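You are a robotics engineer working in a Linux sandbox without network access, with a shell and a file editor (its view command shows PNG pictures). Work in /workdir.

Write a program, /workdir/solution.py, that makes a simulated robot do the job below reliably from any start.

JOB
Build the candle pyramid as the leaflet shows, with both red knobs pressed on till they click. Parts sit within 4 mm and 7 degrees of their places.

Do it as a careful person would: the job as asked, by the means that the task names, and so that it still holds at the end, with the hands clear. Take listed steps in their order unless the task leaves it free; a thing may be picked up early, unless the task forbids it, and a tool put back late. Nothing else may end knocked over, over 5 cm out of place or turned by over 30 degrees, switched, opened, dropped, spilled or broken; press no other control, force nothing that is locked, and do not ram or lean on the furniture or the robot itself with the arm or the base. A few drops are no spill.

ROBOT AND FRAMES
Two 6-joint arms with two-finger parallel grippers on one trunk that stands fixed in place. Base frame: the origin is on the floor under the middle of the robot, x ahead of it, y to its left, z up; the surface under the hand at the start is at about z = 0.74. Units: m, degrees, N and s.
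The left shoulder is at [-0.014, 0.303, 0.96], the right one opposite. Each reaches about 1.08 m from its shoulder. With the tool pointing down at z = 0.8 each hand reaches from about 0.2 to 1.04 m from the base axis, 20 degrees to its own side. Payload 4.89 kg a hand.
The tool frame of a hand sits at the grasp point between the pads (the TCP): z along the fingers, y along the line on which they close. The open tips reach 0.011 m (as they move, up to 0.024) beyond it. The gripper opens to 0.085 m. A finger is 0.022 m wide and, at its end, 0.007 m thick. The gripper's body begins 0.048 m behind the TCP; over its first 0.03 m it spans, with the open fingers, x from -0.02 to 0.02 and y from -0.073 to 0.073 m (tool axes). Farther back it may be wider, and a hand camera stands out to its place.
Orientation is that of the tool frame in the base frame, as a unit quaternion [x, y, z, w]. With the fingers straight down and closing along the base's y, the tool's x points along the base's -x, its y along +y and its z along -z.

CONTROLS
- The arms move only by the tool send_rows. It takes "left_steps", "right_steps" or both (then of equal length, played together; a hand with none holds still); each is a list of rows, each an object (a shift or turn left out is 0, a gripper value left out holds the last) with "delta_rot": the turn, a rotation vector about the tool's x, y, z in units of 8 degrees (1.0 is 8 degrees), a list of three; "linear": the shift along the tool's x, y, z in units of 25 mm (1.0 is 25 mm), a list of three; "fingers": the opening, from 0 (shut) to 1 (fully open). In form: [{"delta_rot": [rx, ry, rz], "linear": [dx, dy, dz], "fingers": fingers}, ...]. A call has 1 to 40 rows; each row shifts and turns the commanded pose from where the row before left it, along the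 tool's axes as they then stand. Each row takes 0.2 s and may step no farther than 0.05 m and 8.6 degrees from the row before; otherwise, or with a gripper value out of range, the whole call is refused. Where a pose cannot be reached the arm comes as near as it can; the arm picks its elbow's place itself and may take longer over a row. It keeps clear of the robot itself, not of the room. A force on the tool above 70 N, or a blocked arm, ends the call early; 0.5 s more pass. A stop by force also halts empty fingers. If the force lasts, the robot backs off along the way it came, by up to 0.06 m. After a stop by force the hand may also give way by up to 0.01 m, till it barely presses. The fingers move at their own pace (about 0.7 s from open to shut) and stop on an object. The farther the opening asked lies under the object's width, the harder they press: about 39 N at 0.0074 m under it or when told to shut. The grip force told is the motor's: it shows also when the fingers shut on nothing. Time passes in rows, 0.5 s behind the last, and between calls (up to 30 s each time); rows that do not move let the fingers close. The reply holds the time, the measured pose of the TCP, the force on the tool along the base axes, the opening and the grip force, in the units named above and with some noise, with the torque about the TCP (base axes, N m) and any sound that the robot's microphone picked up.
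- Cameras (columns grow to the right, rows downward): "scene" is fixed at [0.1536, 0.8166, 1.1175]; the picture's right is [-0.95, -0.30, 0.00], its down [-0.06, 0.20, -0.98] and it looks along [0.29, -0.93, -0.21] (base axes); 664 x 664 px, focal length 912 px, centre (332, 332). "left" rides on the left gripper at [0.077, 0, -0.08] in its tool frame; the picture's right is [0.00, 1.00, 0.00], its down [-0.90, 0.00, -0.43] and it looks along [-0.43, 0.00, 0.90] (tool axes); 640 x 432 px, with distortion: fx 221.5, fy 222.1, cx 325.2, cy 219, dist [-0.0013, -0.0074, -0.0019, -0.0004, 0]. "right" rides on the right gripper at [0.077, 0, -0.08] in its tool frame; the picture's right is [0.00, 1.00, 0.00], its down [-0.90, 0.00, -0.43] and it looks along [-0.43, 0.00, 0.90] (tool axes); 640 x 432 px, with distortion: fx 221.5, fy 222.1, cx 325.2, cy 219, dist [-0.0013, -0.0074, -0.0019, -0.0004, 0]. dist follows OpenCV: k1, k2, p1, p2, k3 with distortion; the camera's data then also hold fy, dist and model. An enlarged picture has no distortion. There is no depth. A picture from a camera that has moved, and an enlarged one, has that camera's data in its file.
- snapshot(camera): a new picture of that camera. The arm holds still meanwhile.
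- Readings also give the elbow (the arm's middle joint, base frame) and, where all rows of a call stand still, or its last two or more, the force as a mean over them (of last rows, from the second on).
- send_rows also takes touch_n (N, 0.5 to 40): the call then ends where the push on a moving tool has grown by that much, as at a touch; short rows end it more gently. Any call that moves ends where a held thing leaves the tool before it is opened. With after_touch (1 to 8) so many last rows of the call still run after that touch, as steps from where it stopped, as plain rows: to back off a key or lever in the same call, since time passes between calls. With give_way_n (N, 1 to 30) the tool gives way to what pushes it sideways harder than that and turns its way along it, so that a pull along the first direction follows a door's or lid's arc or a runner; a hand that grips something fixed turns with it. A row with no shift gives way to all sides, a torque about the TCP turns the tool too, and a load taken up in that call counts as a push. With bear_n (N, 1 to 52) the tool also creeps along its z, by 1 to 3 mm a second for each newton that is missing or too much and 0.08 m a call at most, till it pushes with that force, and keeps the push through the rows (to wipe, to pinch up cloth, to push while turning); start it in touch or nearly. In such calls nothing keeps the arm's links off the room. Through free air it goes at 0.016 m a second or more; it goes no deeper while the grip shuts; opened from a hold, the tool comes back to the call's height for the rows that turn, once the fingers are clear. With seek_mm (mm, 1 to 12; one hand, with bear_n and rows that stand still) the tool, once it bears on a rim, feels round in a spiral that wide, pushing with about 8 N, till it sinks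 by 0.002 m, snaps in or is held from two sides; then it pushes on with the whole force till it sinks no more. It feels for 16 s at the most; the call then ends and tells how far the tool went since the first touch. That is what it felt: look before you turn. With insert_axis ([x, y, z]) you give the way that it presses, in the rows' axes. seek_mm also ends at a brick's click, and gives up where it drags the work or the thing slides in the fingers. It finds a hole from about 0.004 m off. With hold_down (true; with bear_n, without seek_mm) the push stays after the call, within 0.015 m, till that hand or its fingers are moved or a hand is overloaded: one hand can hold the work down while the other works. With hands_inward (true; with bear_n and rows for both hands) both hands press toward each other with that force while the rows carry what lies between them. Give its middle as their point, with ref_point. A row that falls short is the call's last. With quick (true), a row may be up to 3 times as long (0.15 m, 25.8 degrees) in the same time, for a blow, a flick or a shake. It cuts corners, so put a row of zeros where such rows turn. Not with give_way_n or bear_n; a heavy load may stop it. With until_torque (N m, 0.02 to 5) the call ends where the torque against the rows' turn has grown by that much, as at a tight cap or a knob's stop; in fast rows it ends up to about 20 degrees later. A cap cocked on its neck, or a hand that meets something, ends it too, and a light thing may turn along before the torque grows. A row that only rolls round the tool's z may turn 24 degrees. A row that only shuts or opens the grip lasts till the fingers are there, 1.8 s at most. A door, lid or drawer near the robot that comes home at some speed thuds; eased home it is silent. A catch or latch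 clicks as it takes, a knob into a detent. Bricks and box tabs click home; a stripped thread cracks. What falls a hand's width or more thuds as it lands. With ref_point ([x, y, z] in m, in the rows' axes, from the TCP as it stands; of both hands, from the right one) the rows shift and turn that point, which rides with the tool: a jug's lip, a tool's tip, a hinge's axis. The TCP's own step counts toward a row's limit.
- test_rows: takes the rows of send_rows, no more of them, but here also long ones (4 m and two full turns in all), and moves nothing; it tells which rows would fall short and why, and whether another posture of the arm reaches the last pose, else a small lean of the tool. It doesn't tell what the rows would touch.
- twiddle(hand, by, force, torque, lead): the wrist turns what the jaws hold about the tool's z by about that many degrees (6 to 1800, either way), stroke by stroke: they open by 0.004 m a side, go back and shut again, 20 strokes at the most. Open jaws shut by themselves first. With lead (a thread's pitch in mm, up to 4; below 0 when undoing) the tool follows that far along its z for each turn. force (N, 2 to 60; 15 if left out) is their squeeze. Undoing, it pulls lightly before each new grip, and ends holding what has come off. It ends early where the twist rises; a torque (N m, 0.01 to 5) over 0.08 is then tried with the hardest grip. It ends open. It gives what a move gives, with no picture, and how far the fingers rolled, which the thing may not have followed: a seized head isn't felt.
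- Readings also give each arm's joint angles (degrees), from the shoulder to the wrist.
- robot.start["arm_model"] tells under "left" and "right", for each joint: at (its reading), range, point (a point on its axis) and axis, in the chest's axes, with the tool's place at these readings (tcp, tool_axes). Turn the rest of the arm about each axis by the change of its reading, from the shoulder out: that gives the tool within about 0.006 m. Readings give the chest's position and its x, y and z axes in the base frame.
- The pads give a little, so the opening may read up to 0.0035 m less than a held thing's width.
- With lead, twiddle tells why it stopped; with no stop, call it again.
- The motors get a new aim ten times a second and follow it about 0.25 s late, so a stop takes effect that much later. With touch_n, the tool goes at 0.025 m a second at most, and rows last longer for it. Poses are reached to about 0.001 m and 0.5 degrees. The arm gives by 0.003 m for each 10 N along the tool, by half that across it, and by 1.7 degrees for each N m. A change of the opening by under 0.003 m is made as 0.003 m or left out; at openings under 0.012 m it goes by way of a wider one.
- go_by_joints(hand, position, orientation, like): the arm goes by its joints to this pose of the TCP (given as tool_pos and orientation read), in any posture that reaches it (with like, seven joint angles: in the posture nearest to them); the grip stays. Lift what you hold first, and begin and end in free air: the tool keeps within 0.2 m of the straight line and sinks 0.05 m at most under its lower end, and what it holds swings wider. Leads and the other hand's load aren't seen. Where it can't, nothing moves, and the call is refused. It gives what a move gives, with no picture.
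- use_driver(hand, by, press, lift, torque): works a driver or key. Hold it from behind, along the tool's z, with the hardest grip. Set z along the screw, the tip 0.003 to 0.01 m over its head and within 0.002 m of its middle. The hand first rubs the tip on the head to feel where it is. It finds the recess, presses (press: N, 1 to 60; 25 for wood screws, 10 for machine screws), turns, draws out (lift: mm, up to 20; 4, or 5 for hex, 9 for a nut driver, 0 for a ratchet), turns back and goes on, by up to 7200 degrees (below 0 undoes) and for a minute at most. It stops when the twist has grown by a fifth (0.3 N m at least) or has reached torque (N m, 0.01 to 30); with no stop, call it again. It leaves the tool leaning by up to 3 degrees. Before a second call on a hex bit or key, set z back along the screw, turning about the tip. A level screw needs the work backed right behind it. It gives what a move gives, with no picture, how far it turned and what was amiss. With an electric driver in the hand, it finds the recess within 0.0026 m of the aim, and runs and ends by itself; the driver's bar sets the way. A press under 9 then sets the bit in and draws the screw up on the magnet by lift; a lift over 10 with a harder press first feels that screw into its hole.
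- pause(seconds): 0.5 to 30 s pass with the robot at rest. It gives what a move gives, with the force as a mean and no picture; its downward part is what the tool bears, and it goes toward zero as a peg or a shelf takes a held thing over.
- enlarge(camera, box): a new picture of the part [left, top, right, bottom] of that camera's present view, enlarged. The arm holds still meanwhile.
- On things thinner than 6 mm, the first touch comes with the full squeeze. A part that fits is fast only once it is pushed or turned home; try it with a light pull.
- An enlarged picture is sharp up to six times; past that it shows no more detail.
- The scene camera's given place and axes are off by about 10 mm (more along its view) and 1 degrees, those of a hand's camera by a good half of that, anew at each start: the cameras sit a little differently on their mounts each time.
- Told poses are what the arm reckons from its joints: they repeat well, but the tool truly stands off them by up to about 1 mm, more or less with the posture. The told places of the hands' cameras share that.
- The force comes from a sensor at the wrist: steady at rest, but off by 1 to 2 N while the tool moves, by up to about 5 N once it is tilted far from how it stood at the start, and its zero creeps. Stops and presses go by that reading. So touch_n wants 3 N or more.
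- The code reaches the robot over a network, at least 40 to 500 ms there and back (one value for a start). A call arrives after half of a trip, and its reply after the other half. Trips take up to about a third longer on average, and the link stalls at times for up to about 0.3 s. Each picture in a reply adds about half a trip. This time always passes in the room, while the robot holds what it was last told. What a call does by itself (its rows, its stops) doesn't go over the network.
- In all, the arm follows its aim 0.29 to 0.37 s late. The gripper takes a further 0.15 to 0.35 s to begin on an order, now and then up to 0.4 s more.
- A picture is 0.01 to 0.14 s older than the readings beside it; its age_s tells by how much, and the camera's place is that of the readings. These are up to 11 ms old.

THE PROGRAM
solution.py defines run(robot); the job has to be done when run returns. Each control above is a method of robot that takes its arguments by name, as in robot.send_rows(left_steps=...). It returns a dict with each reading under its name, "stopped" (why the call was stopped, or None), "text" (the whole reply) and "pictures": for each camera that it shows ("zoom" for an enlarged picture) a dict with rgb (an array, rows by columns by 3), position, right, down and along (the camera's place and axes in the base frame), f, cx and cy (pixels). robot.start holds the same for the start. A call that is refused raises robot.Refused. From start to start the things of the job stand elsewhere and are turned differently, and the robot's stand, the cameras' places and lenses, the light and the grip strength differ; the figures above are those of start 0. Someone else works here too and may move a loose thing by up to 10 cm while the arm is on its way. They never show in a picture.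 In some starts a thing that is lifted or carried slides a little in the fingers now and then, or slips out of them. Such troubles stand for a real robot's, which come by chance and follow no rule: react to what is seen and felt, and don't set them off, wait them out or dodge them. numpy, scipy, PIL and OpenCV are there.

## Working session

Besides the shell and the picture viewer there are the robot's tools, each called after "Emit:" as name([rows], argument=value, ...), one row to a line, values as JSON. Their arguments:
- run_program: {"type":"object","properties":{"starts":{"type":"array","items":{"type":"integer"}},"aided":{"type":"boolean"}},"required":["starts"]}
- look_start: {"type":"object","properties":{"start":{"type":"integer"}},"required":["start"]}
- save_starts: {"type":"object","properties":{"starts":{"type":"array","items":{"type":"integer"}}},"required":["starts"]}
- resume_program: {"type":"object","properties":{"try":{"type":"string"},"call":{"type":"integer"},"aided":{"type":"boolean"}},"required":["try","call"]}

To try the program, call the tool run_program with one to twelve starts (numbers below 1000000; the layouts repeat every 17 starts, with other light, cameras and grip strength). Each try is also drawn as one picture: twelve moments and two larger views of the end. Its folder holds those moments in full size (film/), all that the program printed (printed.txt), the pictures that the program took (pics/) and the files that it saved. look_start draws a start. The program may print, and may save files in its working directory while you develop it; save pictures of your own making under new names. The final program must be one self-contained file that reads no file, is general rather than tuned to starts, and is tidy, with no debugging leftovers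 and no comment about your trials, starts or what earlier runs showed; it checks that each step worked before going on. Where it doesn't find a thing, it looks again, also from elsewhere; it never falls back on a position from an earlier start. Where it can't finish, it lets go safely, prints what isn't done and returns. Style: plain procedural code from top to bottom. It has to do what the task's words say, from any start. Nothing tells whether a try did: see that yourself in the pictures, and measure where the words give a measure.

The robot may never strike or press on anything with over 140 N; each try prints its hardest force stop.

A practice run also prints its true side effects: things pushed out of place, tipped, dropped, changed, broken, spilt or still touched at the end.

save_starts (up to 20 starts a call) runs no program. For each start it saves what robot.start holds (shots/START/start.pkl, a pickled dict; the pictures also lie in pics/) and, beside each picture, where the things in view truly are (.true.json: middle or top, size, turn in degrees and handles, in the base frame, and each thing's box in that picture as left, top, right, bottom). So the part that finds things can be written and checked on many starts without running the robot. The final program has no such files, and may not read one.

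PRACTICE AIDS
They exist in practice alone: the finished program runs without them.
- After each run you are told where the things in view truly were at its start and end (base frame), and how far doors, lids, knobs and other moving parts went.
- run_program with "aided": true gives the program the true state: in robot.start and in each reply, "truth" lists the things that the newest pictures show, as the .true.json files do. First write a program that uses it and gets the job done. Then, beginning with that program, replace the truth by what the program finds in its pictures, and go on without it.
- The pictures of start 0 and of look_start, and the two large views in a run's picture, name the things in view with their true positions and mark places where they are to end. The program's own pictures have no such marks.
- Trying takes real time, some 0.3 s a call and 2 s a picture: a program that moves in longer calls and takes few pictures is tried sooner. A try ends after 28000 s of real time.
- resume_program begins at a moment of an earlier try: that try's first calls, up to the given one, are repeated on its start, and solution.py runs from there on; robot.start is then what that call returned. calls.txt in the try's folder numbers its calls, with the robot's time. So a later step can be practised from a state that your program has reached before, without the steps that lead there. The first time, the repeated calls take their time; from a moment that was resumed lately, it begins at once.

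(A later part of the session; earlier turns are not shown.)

```bash
cd /workdir; sed -n 1,420p solution.py
```

```text
"""Build the candle pyramid: turntable, figures, candles, pillars, spindle, beam, knobs, vane wheel.

Poses are 4 x 4 matrices in the base frame, in metres; shapes are given in millimetres. A part's
frame lies in the middle of its lower end, with z along its axis.
"""
import functools
import itertools

import cv2
import numpy as np
from scipy import ndimage
from scipy.optimize import least_squares
from scipy.spatial import cKDTree
from scipy.spatial.distance import cdist
from scipy.spatial.transform import Rotation

MM = 0.001
X, Y, Z = np.eye(3)
HANDS = ('left', 'right')
SIDE = {'left': -1, 'right': 1}
TABLE, BOARD, BASE = 0.740, 0.758, 0.760
RED, GREEN, ORANGE, WHITE, BLACK, PALE, BRASS, BARE, EDGE = range(9)

command, reading, shoulder, lens, mount, table_colour, world = {}, {}, {}, {}, {}, {}, {}
parts, failed, mistaken, sounds = [], [], [], []
offsets = {hand: [] for hand in HANDS}


class Trouble(Exception):
    """A step did not work out."""


# ---------------------------------------------------------------- geometry

def unit(v):
    v = np.asarray(v, float)
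    return v / np.maximum(np.linalg.norm(v, axis=-1, keepdims=True), 1e-12)


def turn(axis, degrees):
    x, y, z = unit(axis)
    cross, a = np.array([[0, -z, y], [z, 0, -x], [-y, x, 0]]), np.radians(degrees)
    return np.eye(3) + np.sin(a) * cross + (1 - np.cos(a)) * cross @ cross


def frame(position=(0, 0, 0), axes=np.eye(3)):
    pose = np.eye(4)
    pose[:3, :3], pose[:3, 3] = axes, position
    return pose


def rigid(pose):
    """A pose with its axes made square again."""
    return frame(pose[:3, 3], Rotation.from_matrix(pose[:3, :3]).as_matrix())


def shifted(pose, shift):
    return frame(pose[:3, 3] + shift, pose[:3, :3])


def nudged(pose, step):
    return pose @ frame(step[:3], Rotation.from_rotvec(step[3:]).as_matrix())


def inv(pose):
    return frame(-pose[:3, :3].T @ pose[:3, 3], pose[:3, :3].T)


def carry(pose, points):
    return np.asarray(points, float) @ pose[:3, :3].T + pose[:3, 3]


def heading(v):
    return np.degrees(np.arctan2(v[1], v[0]))


def toward(degrees):
    return np.array([np.cos(np.radians(degrees)), np.sin(np.radians(degrees)), 0])


def wrap(angle, period=360):
    return (angle + period / 2) % period - period / 2


def angle_between(a, b):
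    return np.degrees(np.arccos(np.clip(unit(a) @ unit(b), -1, 1)))


def raised(pose, height):
    return shifted(pose, height * Z)


def spun(pose, degrees):
    return pose @ frame(axes=turn(Z, degrees))


def tilt(pose):
    return angle_between(pose[:3, 2], Z)


def apart(a, b):
    """Distance between two poses, seen from above."""
    return np.linalg.norm((a - b)[:2, 3])


def swivel(a, b):
    """The angle of the turn that leads from one pose to another."""
    return np.degrees(np.arccos(np.clip(((a * b)[:3, :3].sum() - 1) / 2, -1, 1)))


def pointing(yaw, lean=0.0, roll=0.0):
    """Tool axes with the fingers down, leaning toward the heading yaw; the camera is behind them at roll 0."""
    return turn(Z, yaw) @ np.diag([-1.0, 1, -1]) @ turn(Y, -lean) @ turn(Z, roll)


# ---------------------------------------------------------------- shapes

def circle(x, y, z, radius, n=32):
    """Points and tangents of a level circle."""
    a = np.arange(n) * 2 * np.pi / n
    ring = np.column_stack([np.cos(a), np.sin(a), 0 * a])
    return np.hstack([[x, y, z] + radius * ring, ring[:, [1, 0, 2]] * [-1, 1, 0]])


def lines(corners, n=10, closed=True):
    """Points and tangents along the lines from corner to corner."""
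    corners, t = np.asarray(corners, float), (np.arange(n)[:, None] + 0.5) / n
    ends = zip(corners if closed else corners[:-1], np.roll(corners, -1, 0))
    return np.vstack([np.hstack([a + (b - a) * t, np.tile(unit(b - a), (n, 1))]) for a, b in ends])


def rectangle(half_x, half_y, z):
    return [(half_x, half_y, z), (-half_x, half_y, z), (-half_x, -half_y, z), (half_x, -half_y, z)]


def regular(n, radius, z, first=0.0):
    return [radius * toward(first + 360 * k / n) + z * Z for k in range(n)]


def grid(*ranges, step=2.0):
    axes = [np.linspace(a, b, int(np.ceil((b - a) / step)) + 1) for a, b in ranges]
    return np.stack(np.meshgrid(*axes), -1).reshape(-1, len(axes))


def box_skin(half_x, half_y, low, high, step=2.0):
    points = grid((-half_x, half_x), (-half_y, half_y), (low, high), step=step)
    return points[(abs(points[:, 0]) == half_x) | (abs(points[:, 1]) == half_y) | np.isin(points[:, 2], (low, high))]


def turned_skin(profile, step=2.0):
    corners = np.array([(0, profile[0][1]), *profile, (0, profile[-1][1])], float)
    rings = [np.linspace(a, b, int(np.linalg.norm(b - a) / step) + 2)[1:] for a, b in zip(corners, corners[1:])]
    return np.vstack([circle(0, 0, z, r, int(2 * np.pi * r / step) + 1)[:, :3] for r, z in np.vstack(rings)])


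def turned_outline(profile, eye, creases=()):
    """Points and tangents of the outline that a turned shape shows to the eye, and of the creases at these heights."""
    profile = np.array([(0, profile[0][1]), *profile, (0, profile[-1][1])], float)
    along = unit(np.diff(profile, axis=0))
    normals, bearing, far = along[:, ::-1] * [1, -1], np.arctan2(eye[1], eye[0]), np.hypot(eye[0], eye[1])
    spacing = max(1.0, (profile[-1, 1] - profile[0, 1]) / 70)
    curves = []
    for i, (nr, nz) in enumerate(normals):
        (r, z), end = profile[i], profile[i + 1]
        grazing = (nr * r - nz * (eye[2] - z)) / max(nr * far, 1e-9)
        n = int(np.linalg.norm(end - profile[i]) / spacing)
        if abs(grazing) < 1 and n:
            line = profile[i] + (end - profile[i]) * (np.arange(n)[:, None] + 0.5) / n
            for a in bearing + np.arccos(grazing) * np.array([1, -1]):
                plane = np.array([[np.cos(a), np.sin(a), 0], Z])
                curves.append(np.hstack([line @ plane, np.tile(along[i] @ plane, (n, 1))]))
        if i:
            ring = circle(0, 0, z, r, int(np.clip(6 * r / spacing, 32, 64)))
            below, above = ((ring[:, :2] @ eye[:2] / r - r) * m[0] + (eye[2] - z) * m[1] > 0 for m in normals[i - 1:i + 1])
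            bulges = normals[i - 1] @ along[i] < 0
            curves.append(ring[(below != above) & bulges | (below | above) & (z in creases)])
    return unhidden(np.vstack(curves), profile, eye)


def unhidden(curves, profile, eye):
    """Those points of the curves that the turned shape does not hide from the eye."""
    profile = np.array(profile, float)
    ray = curves[:, None, :3] + unit(eye - curves[:, :3])[:, None] * np.geomspace(0.7, 120, 40)[:, None]
    radius = np.interp(ray[..., 2], profile[:, 1] + 1e-4 * np.arange(len(profile)), profile[:, 0], left=0, right=0)
    return curves[~(np.hypot(ray[..., 0], ray[..., 1]) < radius - 0.1).any(1)]


def facing(curves, eye):
    """Tells where the outer side of an anticlockwise level curve faces the eye."""
    return (np.cross(curves[:, 3:], Z) * (eye - curves[:, :3])).sum(1) > 0


CUPS = [(51, 51), (-51, 51), (-51, -51), (51, -51)]
POSTS = [(70, 0), (-70, 0)]
NICHES = [(0, 33), (0, -33)]
PEG = [(3, 0), (4, 1.3), (4, 7)]
PROFILE = {
    'tree': PEG + [(9, 7), (9, 12), (13, 12), (13, 21), (8, 28), (11, 28), (11, 33), (5, 41), (7.5, 41), (1, 55)],
    'snowman': PEG + [(9, 7), (10, 10), (12.5, 14), (12.5, 22), (10.5, 26.3), (7.5, 29), (8.5, 30.5), (7.3, 32),
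                      (8.5, 34.5), (9, 37.7), (8.1, 40.8), (6.2, 43.6), (9, 43.6), (9, 45.5), (6, 45.5), (6, 53)],
    'candle': [(5.8, 0), (7, 1.8), (7, 56), (2, 63), (0.65, 63), (0.65, 69)],
    'pillar': [(3.7, 0), (4.85, 1.8), (4.85, 10), (9, 10), (9, 21), (7.5, 25.6), (9, 31.5), (7.5, 37.5), (9, 43), (9, 75),
               (7.5, 80), (9, 85), (9, 110), (4, 110), (4, 130), (2.7, 132)],
    'spindle': [(3, 0), (4, 1.5), (4, 138.5), (3, 140)],
    'turntable': [(8.6, 0), (10, 2), (10, 11), (50.5, 11), (50.5, 19), (11, 19), (11, 38), (10, 39)],
    'knob': [(8, 0), (11.3, 4.6), (12, 12.6), (9, 18.8), (3, 21)],
    'wheel': [(14, 0), (14, 20), (9, 22), (9, 38.7), (7.7, 40)]}
CREASES = {'tree': (12,), 'snowman': (29, 32), 'knob': (0, 18.8)}
VANE = [(15, -3.4, 11.1), (78.2, -13.2, 4.9), (82.1, -0.3, 13.1), (78.3, 13.2, 19.9), (15, 3.4, 13.1)]
PLATE = {'small board': (85, 115), 'large board': (135, 140)}
LEAFLET = np.array([(0, 210, 2), (0, -210, 2), (155, -210, 282), (155, 210, 282)])


def outline(kind, eye):
    """Points (mm) and tangents of the edges that a thing shows to an eye at this place in its frame."""
    if kind == 'base':
        rings = [(x, y, 1.4, 14.9, 7.6) for x, y in CUPS] + [(0, 0, 2.2, 21.9, 10.7)]
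        outer, inner = (np.vstack([circle(*ring[:3], ring[k]) for ring in rings]) for k in (3, 4))
        return np.vstack([outer[~facing(outer, eye)], inner[facing(inner, eye)], lines(regular(8, 99.55, 0, 22.5), 14),
                          *[circle(x, y, 0, 5.15) for x, y in POSTS]])
    if kind in PLATE:
        return lines(rectangle(*PLATE[kind], 0), 40)
    if kind == 'leaflet':
        return lines(LEAFLET, 40)
    if kind == 'beam':
        top, low = lines(rectangle(85, 12, 12), 24), lines(rectangle(85, 12, 0), 24)
        return np.vstack([top[~facing(top, eye)], low[facing(low, eye)], *[circle(x, 0, 12, 4.8) for x in (-70, 0, 70)]])
    if kind == 'turntable':
        hub = PROFILE[kind][5:]
        top, low = (lines(regular(16, 51, z, 11.25), 5) for z in (19, 11))
        disc = np.vstack([top[~facing(top, eye)], low[facing(low, eye)], *[circle(x, y, 19, 4.4) for x, y in NICHES]])
        return np.vstack([turned_outline(hub, eye, (19,)), circle(0, 0, 39, 4.5), unhidden(disc, hub, eye)])
    curves = turned_outline(PROFILE[kind], eye, CREASES.get(kind, ()))
    if kind == 'knob' and eye[2] < -0.2 * np.linalg.norm(eye):
        return np.vstack([curves, circle(0, 0, 0, 4.3, 48)])
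    if kind == 'wheel':
        vanes = np.vstack([lines(np.array(VANE) @ turn(Z, 36 * k).T, 4, closed=False) for k in range(10)])
        return np.vstack([curves[curves[:, 2] > 15], unhidden(vanes, PROFILE[kind], eye)])
    return curves


def make_skin(kind):
    """Points (m) all over a thing's surface."""
    if kind == 'base':
        points = grid((-92, 92), (-92, 92), (1, 1), step=2.5)
        rim = [lines(regular(8, 99.55, z, 22.5), 32)[:, :3] for z in (0, -4, -8, -12, -16)]
        return np.vstack([points[abs(points[:, :2]).sum(1) < 130], *rim]) * MM
    if kind in PLATE:
        points = box_skin(*PLATE[kind], -18, 0, 2.5)
        return points[points[:, 2] > -18] * MM
    if kind == 'leaflet':
        return (LEAFLET[1] + grid((0, 1), (0, 1), step=0.015) @ (LEAFLET[[0, 2]] - LEAFLET[1])) * MM
    if kind == 'beam':
        return box_skin(85, 12, 0, 12) * MM
    points = turned_skin(PROFILE[kind])
    if kind == 'wheel':
        vane = np.vstack([np.linspace(VANE[0], VANE[1], 20) * (1 - t) + np.linspace(VANE[4], VANE[3], 20) * t
                          for t in np.linspace(0, 1, 7)] + [VANE])
        points = np.vstack([points] + [vane @ turn(Z, 36 * k).T for k in range(10)])
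    return points * MM


SKIN = {kind: make_skin(kind) for kind in [*PROFILE, *PLATE, 'beam', 'base', 'leaflet']}
CAMERA = frame([0.077, 0, -0.0796], np.column_stack([Y, unit([-0.9028, 0, -0.43]), unit([-0.43, 0, 0.9028])]))
BULK = MM * np.array([(0, 0, 0, 30), (0, 45, -50, 20), (0, -45, -50, 20), (0, 0, -100, 45), (0, 0, -170, 42),
                      (82, 0, -102, 25), (-44, 0, -105, 25)])


def finger_reach(width):
    """How far the finger tips stand beyond the TCP at this opening."""
    return np.interp(width, [0.008, 0.026, 0.038, 0.060, 0.085], [0.024, 0.0232, 0.022, 0.018, 0.011])


@functools.lru_cache(maxsize=64)
def hand_balls(width):
    """The gripper as balls (x, y, z, radius) in the tool frame."""
    half, tip = width / 2 / MM, finger_reach(width) / MM
    finger = [(x, half + y, tip - 0.5, 0.5) for x in (-10.5, 0, 10.5) for y in (0.5, 6.5)]
    finger += [(x, half + 3.5, tip - z, 3.5) for x in (-7.5, -2.5, 2.5, 7.5) for z in (3.5, 8, 13, 20, 27, 34)]
    finger += [(x, half + 9.5, tip - z, 4) for x in (-4, 4) for z in (10.5, 17, 24, 31, 38)]
    for x, t in itertools.product((-10, 10), np.linspace(0, 1, 5)):
        finger += [(x, half + 8 + t * (6 - half), tip - 45 - t * (tip + 36), 8),
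                   (x, half + 23 + t * (37 - 0.8 * half), tip - 53 - t * (35 + 0.3 * half), 9)]
    finger += [(x, y, -z, 15) for x in (-4, 4) for y, z in ((9, 63), (28, 82), (12, 88))]
    finger += [(x, y, -53.5, 6) for x in (-15, 15) for y in (0, 8, 16)]
    body = [(0, 0, -z, 40) for z in (128, 150, 175, 200)] + [(*(24 * toward(a))[:2], -116, 15) for a in range(0, 360, 45)]
    body += [(82, 0, -102, 21), (52, 0, -116, 12), (-44, 0, -96, 21), (-44, 0, -114, 21)]
    return np.vstack([finger, np.multiply(finger, [1, -1, 1, 1]), body]) * MM


# ---------------------------------------------------------------- the arms

def other(hand):
    return HANDS[hand == 'left']


def nearer_hand(pose):
    return min(HANDS, key=lambda hand: np.linalg.norm(pose[:3, 3] - shoulder[hand]))


def posture(hand, pose):
    """The arm's swing and its wrist's pitch, bend and roll at a tool pose, its stretch, and the lower links as balls."""
    side, (x, _, z, tcp) = SIDE[hand], pose[:3].T
    wrist = tcp - 0.242 * z
    out = wrist - shoulder[hand]
    swing = heading(out) - side * np.degrees(np.arcsin(min(1, 0.134 / np.hypot(out[0], out[1]))))
    ahead, across = toward(swing), toward(swing + 90)
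    link = unit([z[1] * across[2] - z[2] * across[1], z[2] * across[0], z[0] * across[1] - z[1] * across[0]])
    far, high = (out - 0.1 * link) @ ahead, (out - 0.1 * link)[2]
    stretch = np.hypot(far, high)
    pitch = np.degrees(np.arctan2(-link[2], link @ ahead))
    roll = side * np.degrees(np.arctan2(pose[:3, 1] @ link, -x @ link))
    angles = np.array([swing, pitch, angle_between(side * z, across), roll])
    slope = np.arctan2(high, far) - np.arccos(np.clip((stretch ** 2 + 0.392 ** 2 - 0.425 ** 2) / (0.784 * stretch), -1, 1))
    joint, forearm = wrist - 0.1 * link, np.cos(slope) * ahead + np.sin(slope) * Z
    centres = [wrist, wrist + 0.03 * link, joint, joint - side * 0.06 * across]
    centres += [joint - side * 0.127 * across - t * forearm for t in (0, 0.08, 0.16, 0.24)]
    return angles, stretch, np.column_stack([centres, np.full(len(centres), 0.058)])


def posture_axes(hand, angles):
    swing, pitch, bend, roll = angles
    return turn(Z, swing) @ turn(Y, pitch) @ turn(X, SIDE[hand] * (90 - bend)) @ pointing(0, 0, SIDE[hand] * roll)


def headroom(centres, radii):
    """How far each ball is from the wall behind the table and from the shelf on that wall."""
    if 'back' not in world:
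        return np.ones(len(radii))
    return np.interp(centres[:, 2] + radii, [1.2, 1.34], [0.44, 0.21]) - carry(inv(world['back']), centres)[:, 0] - radii


def reachable(hand, pose, spare=0.0):
    """Tells whether a tool pose is within the joints' ranges, and clear of the wall and the rest of the robot."""
    (swing, pitch, bend, roll), stretch, links = posture(hand, pose)
    if not (0.16 + spare < stretch < 0.810 - spare and abs(swing) < 80 and abs(pitch) < 80 and 25 < bend < 141 - 300 * spare
            and abs(roll) < 173 - 500 * spare):
        return False
    centres, radii = np.vstack([carry(pose, BULK[:, :3]), links[:4, :3]]), np.r_[BULK[:, 3], links[:4, 3]] + spare
    elbow = links[4, :3] + 0.392 * unit(links[5, :3] - links[4, :3])
    upper = np.linspace(shoulder[hand], elbow, 12) + SIDE[hand] * 0.135 * toward(swing + 90)
    if headroom(np.vstack([centres, links[4:, :3], elbow, upper[-1]]), np.r_[radii, np.full(6, 0.06)]).min() < 0:
        return False
    return ((cdist(centres, upper).min(1) > radii + 0.09).all() and np.hypot(upper[:, 0] + 0.15, upper[:, 1]).min() > 0.18
            and (np.hypot(*np.maximum(centres[:, ::2] - [0.15, 0.76], 0).T) > radii + 0.055).all()
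            and np.linalg.norm(centres - shoulder[other(hand)], axis=1).min() > 0.3
            and (links[2, :3] - shoulder[hand]) @ toward(swing) > 0.02)


def held(hand):
    return next((part for part in parts if part.get('hand') == hand), None)


def built(*kinds):
    return [part for part in parts if 'seat' in part and part['kind'] in (kinds or [part['kind']])]


def move_base(pose):
    for part in built():
        part['pose'] = pose @ inv(world['base']) @ part['pose']
    world['base'] = pose


def forget(part):
    parts[:] = [kept for kept in parts if kept is not part]


def note(reply):
    sounds.extend(line for line in reply['text'].splitlines() if line.startswith('heard'))
    if any('thud' in line for line in reply['text'].splitlines() if line.startswith('heard')):
        world['thud'] = True
    for hand in HANDS:
        axes = Rotation.from_quat(reply[hand + '_orientation']).as_matrix()
        reading[hand] = dict(pose=frame(reply[hand + '_tool_pos'], axes), width=reply[hand + '_gripper_width'],
                             squeeze=reply[hand + '_gripper_force'], force=np.array(reply[hand + '_contact_force']))
        if held(hand):
            held(hand)['pose'] = reading[hand]['pose'] @ held(hand)['grip']
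    return reply


def within_reach(hand, pose):
    """The pose, drawn toward the shoulder as far as the arm needs."""
    excess = posture(hand, pose)[1] - 0.811
    return shifted(pose, 1.2 * excess * unit((shoulder[hand] - pose[:3, 3]) * [1, 1, 0])) if excess > 0 else pose


def off_wall(hand, pose):
    """The pose, drawn back from the wall and its shelf as far as the arm needs."""
    pose = within_reach(hand, pose)
    balls = np.vstack([np.column_stack([carry(pose, BULK[:, :3]), BULK[:, 3]]), posture(hand, pose)[2]])
    lack = -headroom(balls[:, :3], balls[:, 3]).min()
    return within_reach(hand, shifted(pose, -lack * world['back'][:3, 0])) if lack > 0 else pose


def route(hand, start, goal, step=0.04):
    """Poses from start to goal, on an arc round the shoulder and with the wrist's joints turning evenly."""
    def coordinates(pose):
        out = pose[:3, 3] - shoulder[hand]
        return np.r_[np.hypot(out[0], out[1]), heading(out), out[2], posture(hand, pose)[0]]
    a, b = coordinates(start), coordinates(goal)
    n = int(max(np.linalg.norm((goal - start)[:3, 3]), 0.0025 * swivel(start, goal)) / step) + 1
    while True:
        poses = [frame(shoulder[hand] + c[0] * toward(c[1]) + c[2] * Z, posture_axes(hand, c[3:]))
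                 for c in np.linspace(a, b, n + 1)[1:]]
        poses = [within_reach(hand, pose) for pose in poses]
        excess = max(max(swivel(p, q) / 8.4, np.linalg.norm((p - q)[:3, 3]) / 0.048)
                     for p, q in zip([within_reach(hand, start)] + poses, poses))
        if excess < 1:
            return poses
        n = max(n + 1, int(n * excess))


def rows_for(hand, poses):
    steps = [inv(last) @ pose for last, pose in zip([command[hand], *poses], poses)]
    return [{'linear': (step[:3, 3] / 0.025).tolist(),
             'delta_rot': (Rotation.from_matrix(step[:3, :3]).as_rotvec(degrees=True) / 8).tolist()} for step in steps]


def test(robot, hand, poses):
    """What the robot says to taking the arm through these poses."""
```

```bash
cd /workdir; sed -n 1290,1720p solution.py
```

```text
    for rest in resting_places(part) if choose_grasp(part, part['pose'], 0) else ():
        kept, part['pose'] = part['pose'], rest
        onward = choose_grasp(part, seat, depth, min(limit, 3.3))
        part['pose'] = kept
        plan = onward and choose_grasp(part, rest, 0, limit - onward['cost'])
        if plan:
            best, limit = (rest, plan), plan['cost'] + onward['cost'] - 0.3
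            if plan['cost'] < 1.3:
                break
    return best


def strokes_for(part):
    """Shifts along the table that would bring a part farther into the open, each with its gain."""
    skin, things = carry(part['pose'], SKIN[part['kind']][::5]), obstacles(part, cloth=True).data
    low, tall = (cKDTree(things[things[:, 2] > skin[:, 2].min() + height, :2]) for height in (0.004, 0.05))
    table, middle = cKDTree(world['table']), skin.mean(0)

    def room(shift):
        near = [min(tree.query((skin + shift)[:, :2])[0].min(), most) for tree, most in ((low, 0.025), (tall, 0.06))]
        return near[0], near[0] + 0.3 * near[1] - 0.5 * table.query((middle + shift)[:2])[0] - 0.08 * np.linalg.norm(shift)
    strokes, (gap, start) = [], room(np.zeros(3))
    for yaw in range(0, 360, 10):
        for length in np.arange(0.01, 0.13, 0.01):
            left, rating = room(length * toward(yaw))
            if left < min(gap, 0.002) + 0.02 * (length - 0.06) - 0.0005:
                break
            strokes.append((rating - start, length * toward(yaw)))
    strokes = [(gain, shift) for gain, shift in strokes if gain > 0 and np.linalg.norm(shift) > 0.025]
    return sorted(strokes, key=lambda stroke: -stroke[0])


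def choose_nudge(part):
    """The best way to push a part that is in no hole into the open with the shut finger tips.

    It gives the hand, the tool's first pose and its shift, and the part's shift.
    """
    skin, tree, cloth = carry(part['pose'], SKIN[part['kind']]), obstacles(part), cKDTree(world['cloth'])
    whole, axis, best = obstacles(), carry(part['pose'], np.outer((1, 0.05, 1.95), middle_of(part['kind']))), (np.inf, None)
    leans = [np.eye(3)] + [turn(toward(a), 25) for a in range(0, 360, 60)]
    for gain, shift in () if part['floor'] else strokes_for(part):
        way = unit(shift)
        for aim in axis[axis @ way <= axis[0] @ way]:
            ahead = skin[abs((skin - aim) @ np.cross(Z, way)) < 0.006]
            back, floor = ((aim - ahead) @ way).max() + 0.016, skin[:, 2].min() + 0.002
            for hand, lean, roll in itertools.product(HANDS, leans, range(0, 360, 90)):
                cost = -100 * gain + 0.02 * tilt(lean) + 0.8 * (abs(way @ part['pose'][:3, 2]) < 0.9 and aim @ way < axis[0] @ way)
                tool = frame(aim - back * way, lean @ pointing(heading(way), 0, roll)) @ frame(-finger_reach(0) * Z)
                if cost >= best[0] or not reachable(hand, tool):
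                    continue
                lowest = carry(tool, hand_balls(0.0)[:, :3])[:, 2].min()
                for height in np.arange(floor, ahead[:, 2].max() - 0.004, 0.004):
                    first, stroke = raised(tool, height - lowest), shift + 0.008 * way
                    total = cost + 80 * (height - floor) + risk(hand, first, 0, 0.04, whole, cloth)
                    for share in np.linspace(1, 0.1, 7):
                        total += risk(hand, shifted(first, share * stroke), 0, 0.04, tree, cloth) / 7 if total < best[0] else 0
                    best = min(best, (total, (hand, first, stroke, shift)), key=lambda option: option[0])
    return best[1]


def posture_change(hand, pose):
    return abs(posture(hand, pose)[0] - posture(hand, command[hand])[0])[1:].sum()


# ---------------------------------------------------------------- getting the lie of the table

def wake(robot):
    note(robot.start)
    for store in (parts, failed, mistaken, world, *offsets.values()):
        store.clear()
    world.update(cloth=np.zeros((0, 3)), calibrated=[])
    for hand in HANDS:
        command[hand], mount[hand] = reading[hand]['pose'], CAMERA
        picture = robot.start['pictures'][hand]
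        lens[hand] = dict(f=picture['f'], centre=np.array([picture['cx'], picture['cy']]),
                          size=np.array(picture['rgb'].shape[1::-1]))
        table_colour[hand] = np.float32([4.93, 0.10, 0.14])
        shoulder[hand] = np.add(robot.start['chest position'], robot.start['arm_model'][hand]['point'][0])


def seek_base(robot):
    """Looks for the base from where the hands are, and then from high over each side of the table."""
    for swing, hand in itertools.product((None, 0, 25, -25), HANDS):
        if swing is not None:
            yaw = SIDE[hand] * swing
            fly(robot, hand, frame(shoulder[hand] + 0.4 * toward(yaw) + 0.15 * Z, pointing(yaw, 20)))
        pose = find_base([look(robot, hand)])
        if pose is not None:
            return spun(pose, 180 * (pose[:3, 1] @ pose[:3, 3] < 0))
        if swing is not None:
            fly(robot, hand, frame(shoulder[hand] + 0.4 * X + 0.15 * Z, pointing(0)))
    raise Trouble('the base was not found')


def round_base(robot, hand, sides):
    """Goes to these sides of the base in turn, and gives an enlarged view of it and of what is built from each."""
    middle, things = world['base'][:3, 3], [slabs()[0], *built()]
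    points = np.vstack([carry(thing['pose'], SKIN[thing['kind']][::20]) for thing in things])
    yaw = heading(middle - shoulder[hand]) - 9 * SIDE[hand]
    for roll, lean, distance, aside in sides:
        poses = [aimed(middle + aside * toward(yaw + 90), distance + extra, pointing(yaw, lean + more, roll))
                 for more in (0, 10, 20, 30, 40) for extra in (0, 0.04, 0.08, 0.12)]
        poses = [pose for pose in poses if reachable(hand, pose, 0.01) and pose[2, 3] > max(0.925, points[:, 2].max() + 0.05)]
        if fly_to_any(robot, hand, poses[:9:4]):
            yield look(robot, hand, points, margin=0.03)


def calibrate(robot, hand):
    """Looks at the base from several sides and works out how the camera really sits on the hand."""
    seen, sides = [], ((0, 25, 0.34, 0), (-80, 0, 0.27, 0), (-150, 0, 0.30, 0), (0, 0, 0.24, 0.08), (0, 0, 0.24, -0.08),
                       (0, -15, 0.24, 0), (80, 0, 0.27, 0), (150, 10, 0.30, 0))
    for view in round_base(robot, hand, sides):
        pose = find_base([view])
        pose, share = (None, 0) if pose is None else fit(dict(kind='base', pose=pose), [view], (1, 1, 2, 0.7, 0.7, 0.3))
        if share > 0.5:
            world['base'] = pose
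            seen.append((view['told'], inv(view['camera']) @ pose))
            learn_table_colour(hand, [view])
    level = frame([*world['base'][:2, 3], BASE], turn(Z, heading(world['base'][:3, 0])))

    def misfit(x):
        base = nudged(level, np.r_[x[6:9], 0, 0, x[9]])
        errors = [inv(base) @ np.mean(offsets[hand], 0) @ told @ nudged(CAMERA, x[:6]) @ local for told, local in seen]
        errors = [np.r_[e[:3, 3] / 0.00015, Rotation.from_matrix(e[:3, :3]).as_rotvec(degrees=True) / [0.12, 0.12, 0.06]]
                  for e in errors]
        return np.r_[np.ravel(errors), x[:3] / 0.007, x[3:6] / 0.01, x[8] / 0.0005]
    while len(seen) >= 4:
        result = least_squares(misfit, np.zeros(10), loss='soft_l1', f_scale=2, x_scale='jac')
        errors = np.sqrt(np.mean(result.fun[:-7].reshape(-1, 6) ** 2, axis=1))
        if errors.max() < 5:
            mount[hand], world['base'] = nudged(CAMERA, result.x[:6]), nudged(level, np.r_[result.x[6:9], 0, 0, result.x[9]])
            world['calibrated'].append(hand)
            return
        del seen[errors.argmax()]
    raise Trouble(f'the views of the {hand} camera do not agree on where the base is')


def overview(robot, hand, attempt):
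    """Whole pictures from above this hand's side of the base, from other places at each attempt."""
    middle, views = world['base'][:3, 3], []
    for angle, far, lean in ((0, 0.06, 0), (30, 0.28, 12), (80, 0.32, 4), (125, 0.26, -8)):
        spot = middle + far * toward(heading(-middle) + SIDE[hand] * angle) + min(attempt, 1) * 0.07 * toward(137 * attempt)
        yaw = heading(spot - shoulder[hand]) - 10 * SIDE[hand]
        poses = [frame([*(spot - pull * toward(yaw))[:2], 1.05], pointing(yaw, lean + 100 * pull))
                 for pull in (0, 0.04, 0.08, 0.12, 0.16)]
        if fly_to_any(robot, hand, [pose for pose in poses if reachable(hand, pose, 0.01)]):
            views.append(look(robot, hand))
            if 'back' not in world:
                find_boards(views)
    return views


def survey(robot, attempt):
    """Finds the base and makes sure of the cameras; gives views of the whole table."""
    views = []
    if len(world['calibrated']) < 2:
        world['base'] = seek_base(robot)
    for hand in ('right', 'left'):
        make_room(robot, hand)
        if hand not in world['calibrated']:
            calibrate(robot, hand)
        seen = overview(robot, hand, attempt)
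        views += seen
    pose = find_base(views)
    if pose is None:
        raise Trouble('the base was not found')
    if apart(pose, world['base']) > 0.002 or angle_between(pose[:3, 0], world['base'][:3, 0]) > 1:
        move_base(frame([*pose[:2, 3], BASE], turn(Z, heading(pose[:3, 0]))))
    for hand in HANDS:
        learn_table_colour(hand, [view for view in views if view['hand'] == hand])
    return views


# ---------------------------------------------------------------- measuring from close by

def look_round(robot, hand, near, thing, focus, margin=0.012):
    """Two enlarged pictures of these points of a thing, from either side of a tool pose."""
    tree, balls = obstacles(cloth=True), laden_balls(hand)
    across = unit(near[:3, 1] * [1, 1, 0])
    ahead, views = np.cross(Z, across), []
    for side in (1, -1):
        best = -1, None
        for forth, aside, up in itertools.product((0, 0.05, -0.05, 0.11, -0.11), (0.04, 0.015), (0, 0.04, 0.09)):
            shift = forth * ahead + side * aside * across + up * Z
            tool = within_reach(hand, shifted(near, shift))
            steepness = 90 - angle_between((tool @ CAMERA)[:3, 3] - focus.mean(0), Z)
            rating = min(steepness, 45) / 60 + 4 * aside - 1.5 * np.linalg.norm(shift)
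            if rating + 1 > best[0] and reachable(hand, tool, -0.003) and gaps(hand, tool, balls, tree).min() > 0.008:
                best = max(best, (rating + foreseen(hand, tool, focus, thing), tool), key=lambda option: option[0])
        if best[1] is not None and fly_to_any(robot, hand, best[1:]):
            views.append(look(robot, hand, focus, thing, margin))
    return views


def lookout(hand, part):
    """A tool pose from which the camera has a part before it, with the fingers above all that stands near."""
    middle = carry(part['pose'], middle_of(part['kind']))
    tops = [carry(thing['pose'], SKIN[thing['kind']])[:, 2].max() for thing in parts if apart(thing['pose'], part['pose']) < 0.15]
    yaw, height = heading(middle - shoulder[hand]) - 9 * SIDE[hand], max(tops + [middle[2]]) + 0.045
    poses = [frame([*(middle - (0.03 + 0.003 * lean) * toward(yaw))[:2], height], pointing(yaw, lean))
             for lean in (0, 15, 30, -15, 45)]
    return next((pose for pose in poses if reachable(hand, pose, 0.005)), within_reach(hand, poses[2]))


def bare_points(part, low=-1.0):
    """Some points of a part's surface that are not down in a hole, from a height along its axis upward."""
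    points = carry(part['pose'], SKIN[part['kind']][SKIN[part['kind']][:, 2] > low][::5])
    return points[points[:, 2] > part.get('floor', 0)]


def inspect(robot, hand, near, part, slack):
    """Looks at a part from two sides, and round about if it has moved, and updates its pose; tells whether it is there."""
    views = look_round(robot, hand, near, part, bare_points(part), 0.008 + 2 * slack * MM)
    pose, share = refit(part, views, slack)
    found = dict(pose=pose)
    if share < 0.55:
        views = look_round(robot, hand, raised(near, 0.03), part, bare_points(part), 0.045)
        pose, share = best_fit([(pose, share), refit(part, views, slack + 2)])
        found = dict(pose=pose)
        if part['kind'] != 'turntable' or 'seat' not in part:
            found, share = max((found, share), find_near(part, views), key=lambda result: result[1] + 0.12 * (result[0] is found))
    if share > 0.4:
        part.update(found)
    return share > 0.4


def measure_base(robot, hand, near, spot):
    base = dict(kind='base', pose=world['base'])
    points = carry(base['pose'], outline('base', 1000 * Z)[:, :3] * MM)
    radius = 0.11 if apart(frame(spot), base['pose']) < 0.03 else 0.07
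    views = look_round(robot, hand, near, base, points[np.linalg.norm(points - spot, axis=1) < radius])
    pose, share = fit(base, views, (2, 2, 1, 0.15, 0.15, 1))
    if share < 0.4:
        raise Trouble('the base is not where it was')
    move_base(pose)


def measure_top(robot, hand, near, rod):
    """The middle of the upper end of a pillar or the spindle."""
    top = 2 * middle_of(rod['kind'])
    views = look_round(robot, hand, near, rod, bare_points(rod, top[2] - 0.045))
    lean = 2 if rod['kind'] == 'spindle' else 0.7
    pose, share = fit(rod, views, (1, 1, 0.7, lean, lean, 0))
    if share < 0.3:
        raise Trouble(f"the {rod['kind']} is not where it was")
    rod['pose'] = pose
    return carry(pose, top)


def measure_grip(robot, hand, part):
    """Looks how the part lies in the fingers."""
    kind = part['kind']
    views = [look(robot, hand, carry(part['pose'], SKIN[kind]), part)]
    part['pose'] = views[0]['tool'] @ part['grip']
    pads = carry(inv(part['grip']), (finger_reach(part['width']) - 0.009) * Z)
    anchor = spun(part['pose'], heading(part['grip'][1, :3]) - 90) @ frame(pads * Z)
    spin = 1 if kind in ('turntable', 'wheel') else 0.1 if kind == 'beam' else 0
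    starts = [dict(part, pose=part['pose'] @ frame(shift * MM * Z)) for shift in ((0, -1.5, 1.5, -3, 3) if kind in RODS else (0,))]
    pose, share = best_fit([fit(start, views, (0.4, 0.4, 0.7, 0.5, 1, 2 * spin), anchor) for start in starts])
    for slack in ((3, 0.4, 4, 2.5, 6, 7 * spin), (5, 0.5, 9, 3, 14, 12 * spin)):
        loose = fit(part, views, slack, anchor)
        if loose[1] > share + 0.04:
            pose, share = loose
        if share > 0.6:
            break
    if share < 0.45 or reading[hand]['width'] < part['width'] - 0.005:
        views = [look(robot, hand, carry(part['pose'], SKIN[kind]), part, 0.035)]
        slides = [frame(axes=turn(Y, angle)) for angle in range(-75, 76, 15)] + [frame(-drop * Z) for drop in (0.012, 0.024, 0.036)]
        starts = [dict(part, pose=anchor @ slide @ inv(anchor) @ part['pose']) for slide in slides]
        slid = best_fit([fit(start, views, (5, 0.5, 9, 3, 14, 12 * spin), anchor) for start in starts])
        if slid[1] > max(0.5, share + 0.1):
            pose, share = slid
    if share > 0.35:
        part.update(pose=pose, grip=inv(views[0]['tool']) @ pose)
    return share > 0.35


# ---------------------------------------------------------------- taking and placing

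def seize(robot, part, plan):
    """Comes down round a part and shuts the fingers on it."""
    hand, kind = plan['hand'], part['kind']
    preset(robot, hand, plan['width'] + SPREAD)
    fly(robot, hand, raised(plan['pick'], plan['rise']))
    touched = go(robot, hand, plan['pick'], step=0.005, rest=1, touch_n=6)
    short = (reading[hand]['pose'] - plan['pick'])[2, 3]
    if short < 0.003 or not touched:
        settle(robot, hand, raised(plan['pick'], max(0, short + 0.0005) if touched else 0))
        offset = carry(inv(reading[hand]['pose']), plan['pick'][:3, 3]) * [1, 0, 1]
        width = set_fingers(robot, hand, 0)
        if abs(width - plan['width']) < max(0.003, 0.11 * plan['width']):
            part.update(hand=hand, grip=shifted(plan['grip'], offset), width=plan['width'], turned=plan['turned'],
                        floor=0, came_from=part['pose'])
            return
        set_fingers(robot, hand, plan['width'] + SPREAD)
    raise Trouble(f'the fingers did not get round the {kind}')


def push(hand, idle):
    """How hard the tool presses down; idle is what the force read in free air."""
    return reading[hand]['force'][2] - idle


def hover(robot, part, seat, depth):
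    """Holds a part still just over a seat so deep; gives what the upward force reads in free air."""
    hand, goal = part['hand'], seat @ inv(part['grip'])
    if angle_between(goal[:3, 2], command[hand][:3, 2]) > 6 and not room_for(part, seat, depth):
        raise Trouble(f"the {part['kind']} has slid too far in the fingers")
    if go(robot, hand, raised(goal, max(depth + 0.003, (command[hand] - goal)[2, 3])), step=0.005, touch_n=12):
        raise Trouble(f"something is in the way of the {part['kind']}")
    settle(robot, hand, raised(goal, depth + 0.003))
    return push(hand, 0)


def lower(robot, part, seat, idle):
    """Brings the held part down toward a seat till it touches; tells how far short of it it ended."""
    go(robot, part['hand'], raised(seat @ inv(part['grip']), -0.003), step=0.002, rest=2, touch_n=7)
    unload(robot, part['hand'], idle)
    return (part['pose'] - seat)[2, 3]


def twist_ends(part, seat, most):
    """How far, up to so many degrees, there is room to turn the held part either way in its seat."""
    hand, tree = part['hand'], obstacles()
    balls = hand_balls(round(reading[hand]['width'], 3))

    def roomy(angle):
        tool = raised(spun(seat, angle) @ inv(part['grip']), 0.002)
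        return reachable(hand, tool, -0.003) and gaps(hand, tool, balls, tree).min() > 0.001
    return [next((angle for angle in sign * np.arange(most, 0, -4) if roomy(angle)), 0) for sign in (1, -1)]


def twist(robot, part, seat, start, end):
    """Moves the held part from one height and turn over its seat to another; tells how far short of the seat it ends."""
    poses = [spun(raised(seat, height), angle) @ inv(part['grip']) for height, angle in np.linspace(start, end, 4)[1:]]
    send(robot, part['hand'], poses, rest=1)
    return (part['pose'] - seat)[2, 3]


def dip(robot, part, seat, depth, idle):
    """Works a figure's peg into its hole till its foot barely touches the turntable, and tells whether it does.

    The turntable tips if it is borne on, and a figure that is jolted or dropped may jump out of its hole.
    """
    hand, ends, step, jams = part['hand'], twist_ends(part, seat, 8), 0.001, 0
    state = (command[hand] @ part['grip'] - seat)[2, 3], 0
    for angle in ends * 14:
        start, state = state, (state[0] - step, angle)
        short = twist(robot, part, seat, start, state)
        touching = push(hand, idle) > 1.8
        step, jams = 0 if touching else min(short, 0.0006 if abs(short - depth) < 0.002 else 0.0011), jams + touching
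        if jams > 3 or short < (0.0015 if touching else 0.0005):
            break
    for angle in ends * 2 * int(short > 0.0028):
        start, state = state, (state[0] + 0.0012, angle)
        twist(robot, part, seat, start, state)
    return short <= 0.0028


def twist_in(robot, part, seat, depth, idle):
    """Works the held part down into a snug seat with a twist to and fro, so that it cannot stick and jolt the figures."""
    states = zip(np.arange(depth + 0.003, -0.007, -0.0012), itertools.chain([0], itertools.cycle(twist_ends(part, seat, 12))))
    for start, end in itertools.pairwise(states):
        short = twist(robot, part, seat, start, end)
        if push(part['hand'], idle) > (13 if 0.0012 < short < depth - 0.0012 else 5):
            break
    unload(robot, part['hand'], idle)


def unload(robot, hand, idle):
    """Draws the tool up slowly till it no longer presses."""
    for _ in range(5):
        if push(hand, idle) < 2.5:
            break
        go(robot, hand, raised(command[hand], push(hand, idle) * 0.0003), step=0.002, rest=2)


def press(robot, hand, way, force):
    """Pushes down a little at a time, till the tool has gone this far, bears with this force or something clicks."""
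    idle, end = push(hand, 0), reading[hand]['pose'][2, 3] - way
    for _ in range(24):
        if push(hand, idle) > force or reading[hand]['pose'][2, 3] + push(hand, idle) * 0.0001 < end or clicked():
            break
        go(robot, hand, raised(command[hand], -0.002), step=0.001, rest=2, touch_n=25)
    unload(robot, hand, idle)


def clicked():
    return any('snap' in sound or 'click' in sound for sound in sounds)


def insert(robot, part, seat, depth):
    """Puts the held part into a seat, feeling round for the hole if it lands on the rim; tells whether it went in."""
    hand, kind = part['hand'], part['kind']
    on_turntable = kind in FIGURES and apart(seat, world['base']) < 0.05
    ahead = unit(((seat - world['base'])[:3, 3] if on_turntable else np.cross(Z, command[hand][:3, 1])) * [1, 1, 0])
    sounds.clear()
    for forth, aside in ((0, 0), (1.5, 0), (-1.5, 0), (0, 1.5), (0, -1.5), (3, 0), (-3, 0))[:3 if on_turntable else 7]:
        # The turntable slides away from a peg that comes down on the inner rim of a hole, but tips under one on the outer.
        aim = shifted(seat, ((forth - 0.3 * on_turntable) * ahead + aside * np.cross(ahead, Z)) * MM)
        idle = hover(robot, part, aim, depth)
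        if on_turntable:
            if dip(robot, part, aim, depth, idle):
                return True
        elif kind in ('candle', 'pillar') and depth:
            twist_in(robot, part, aim, depth, idle)
        else:
            short = lower(robot, part, aim, idle)
            if kind in TIGHT and 0.0022 < short < depth - 0.0015:
                press(robot, hand, short, 28)
        if not on_turntable and (part['pose'] - aim)[2, 3] < max(depth - 0.003, 0.003):
            return True
        go(robot, hand, raised(command[hand], 0.006), step=0.002)
        if not measure_grip(robot, hand, part):
            break
    return False


def let_go(robot, part):
    """Opens the fingers and draws them up clear of the part. The tree, which jumps easily, first settles between them."""
    hand = part.pop('hand')
    if part['kind'] == 'tree' and tilt(part['pose']) < 8:
        set_fingers(robot, hand, reading[hand]['width'] + 0.001)
    set_fingers(robot, hand, max(part['width'], reading[hand]['width']) + SPREAD)
    go(robot, hand, within_reach(hand, raised(command[hand], rise_for(part, command[hand]))), step=0.01)


def set_down(robot, part, rests):
    """Puts the held part down outside the pyramid, in the first of these poses that there is a way to."""
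    hand, kind = part['hand'], part['kind']
    for rest in rests:
```

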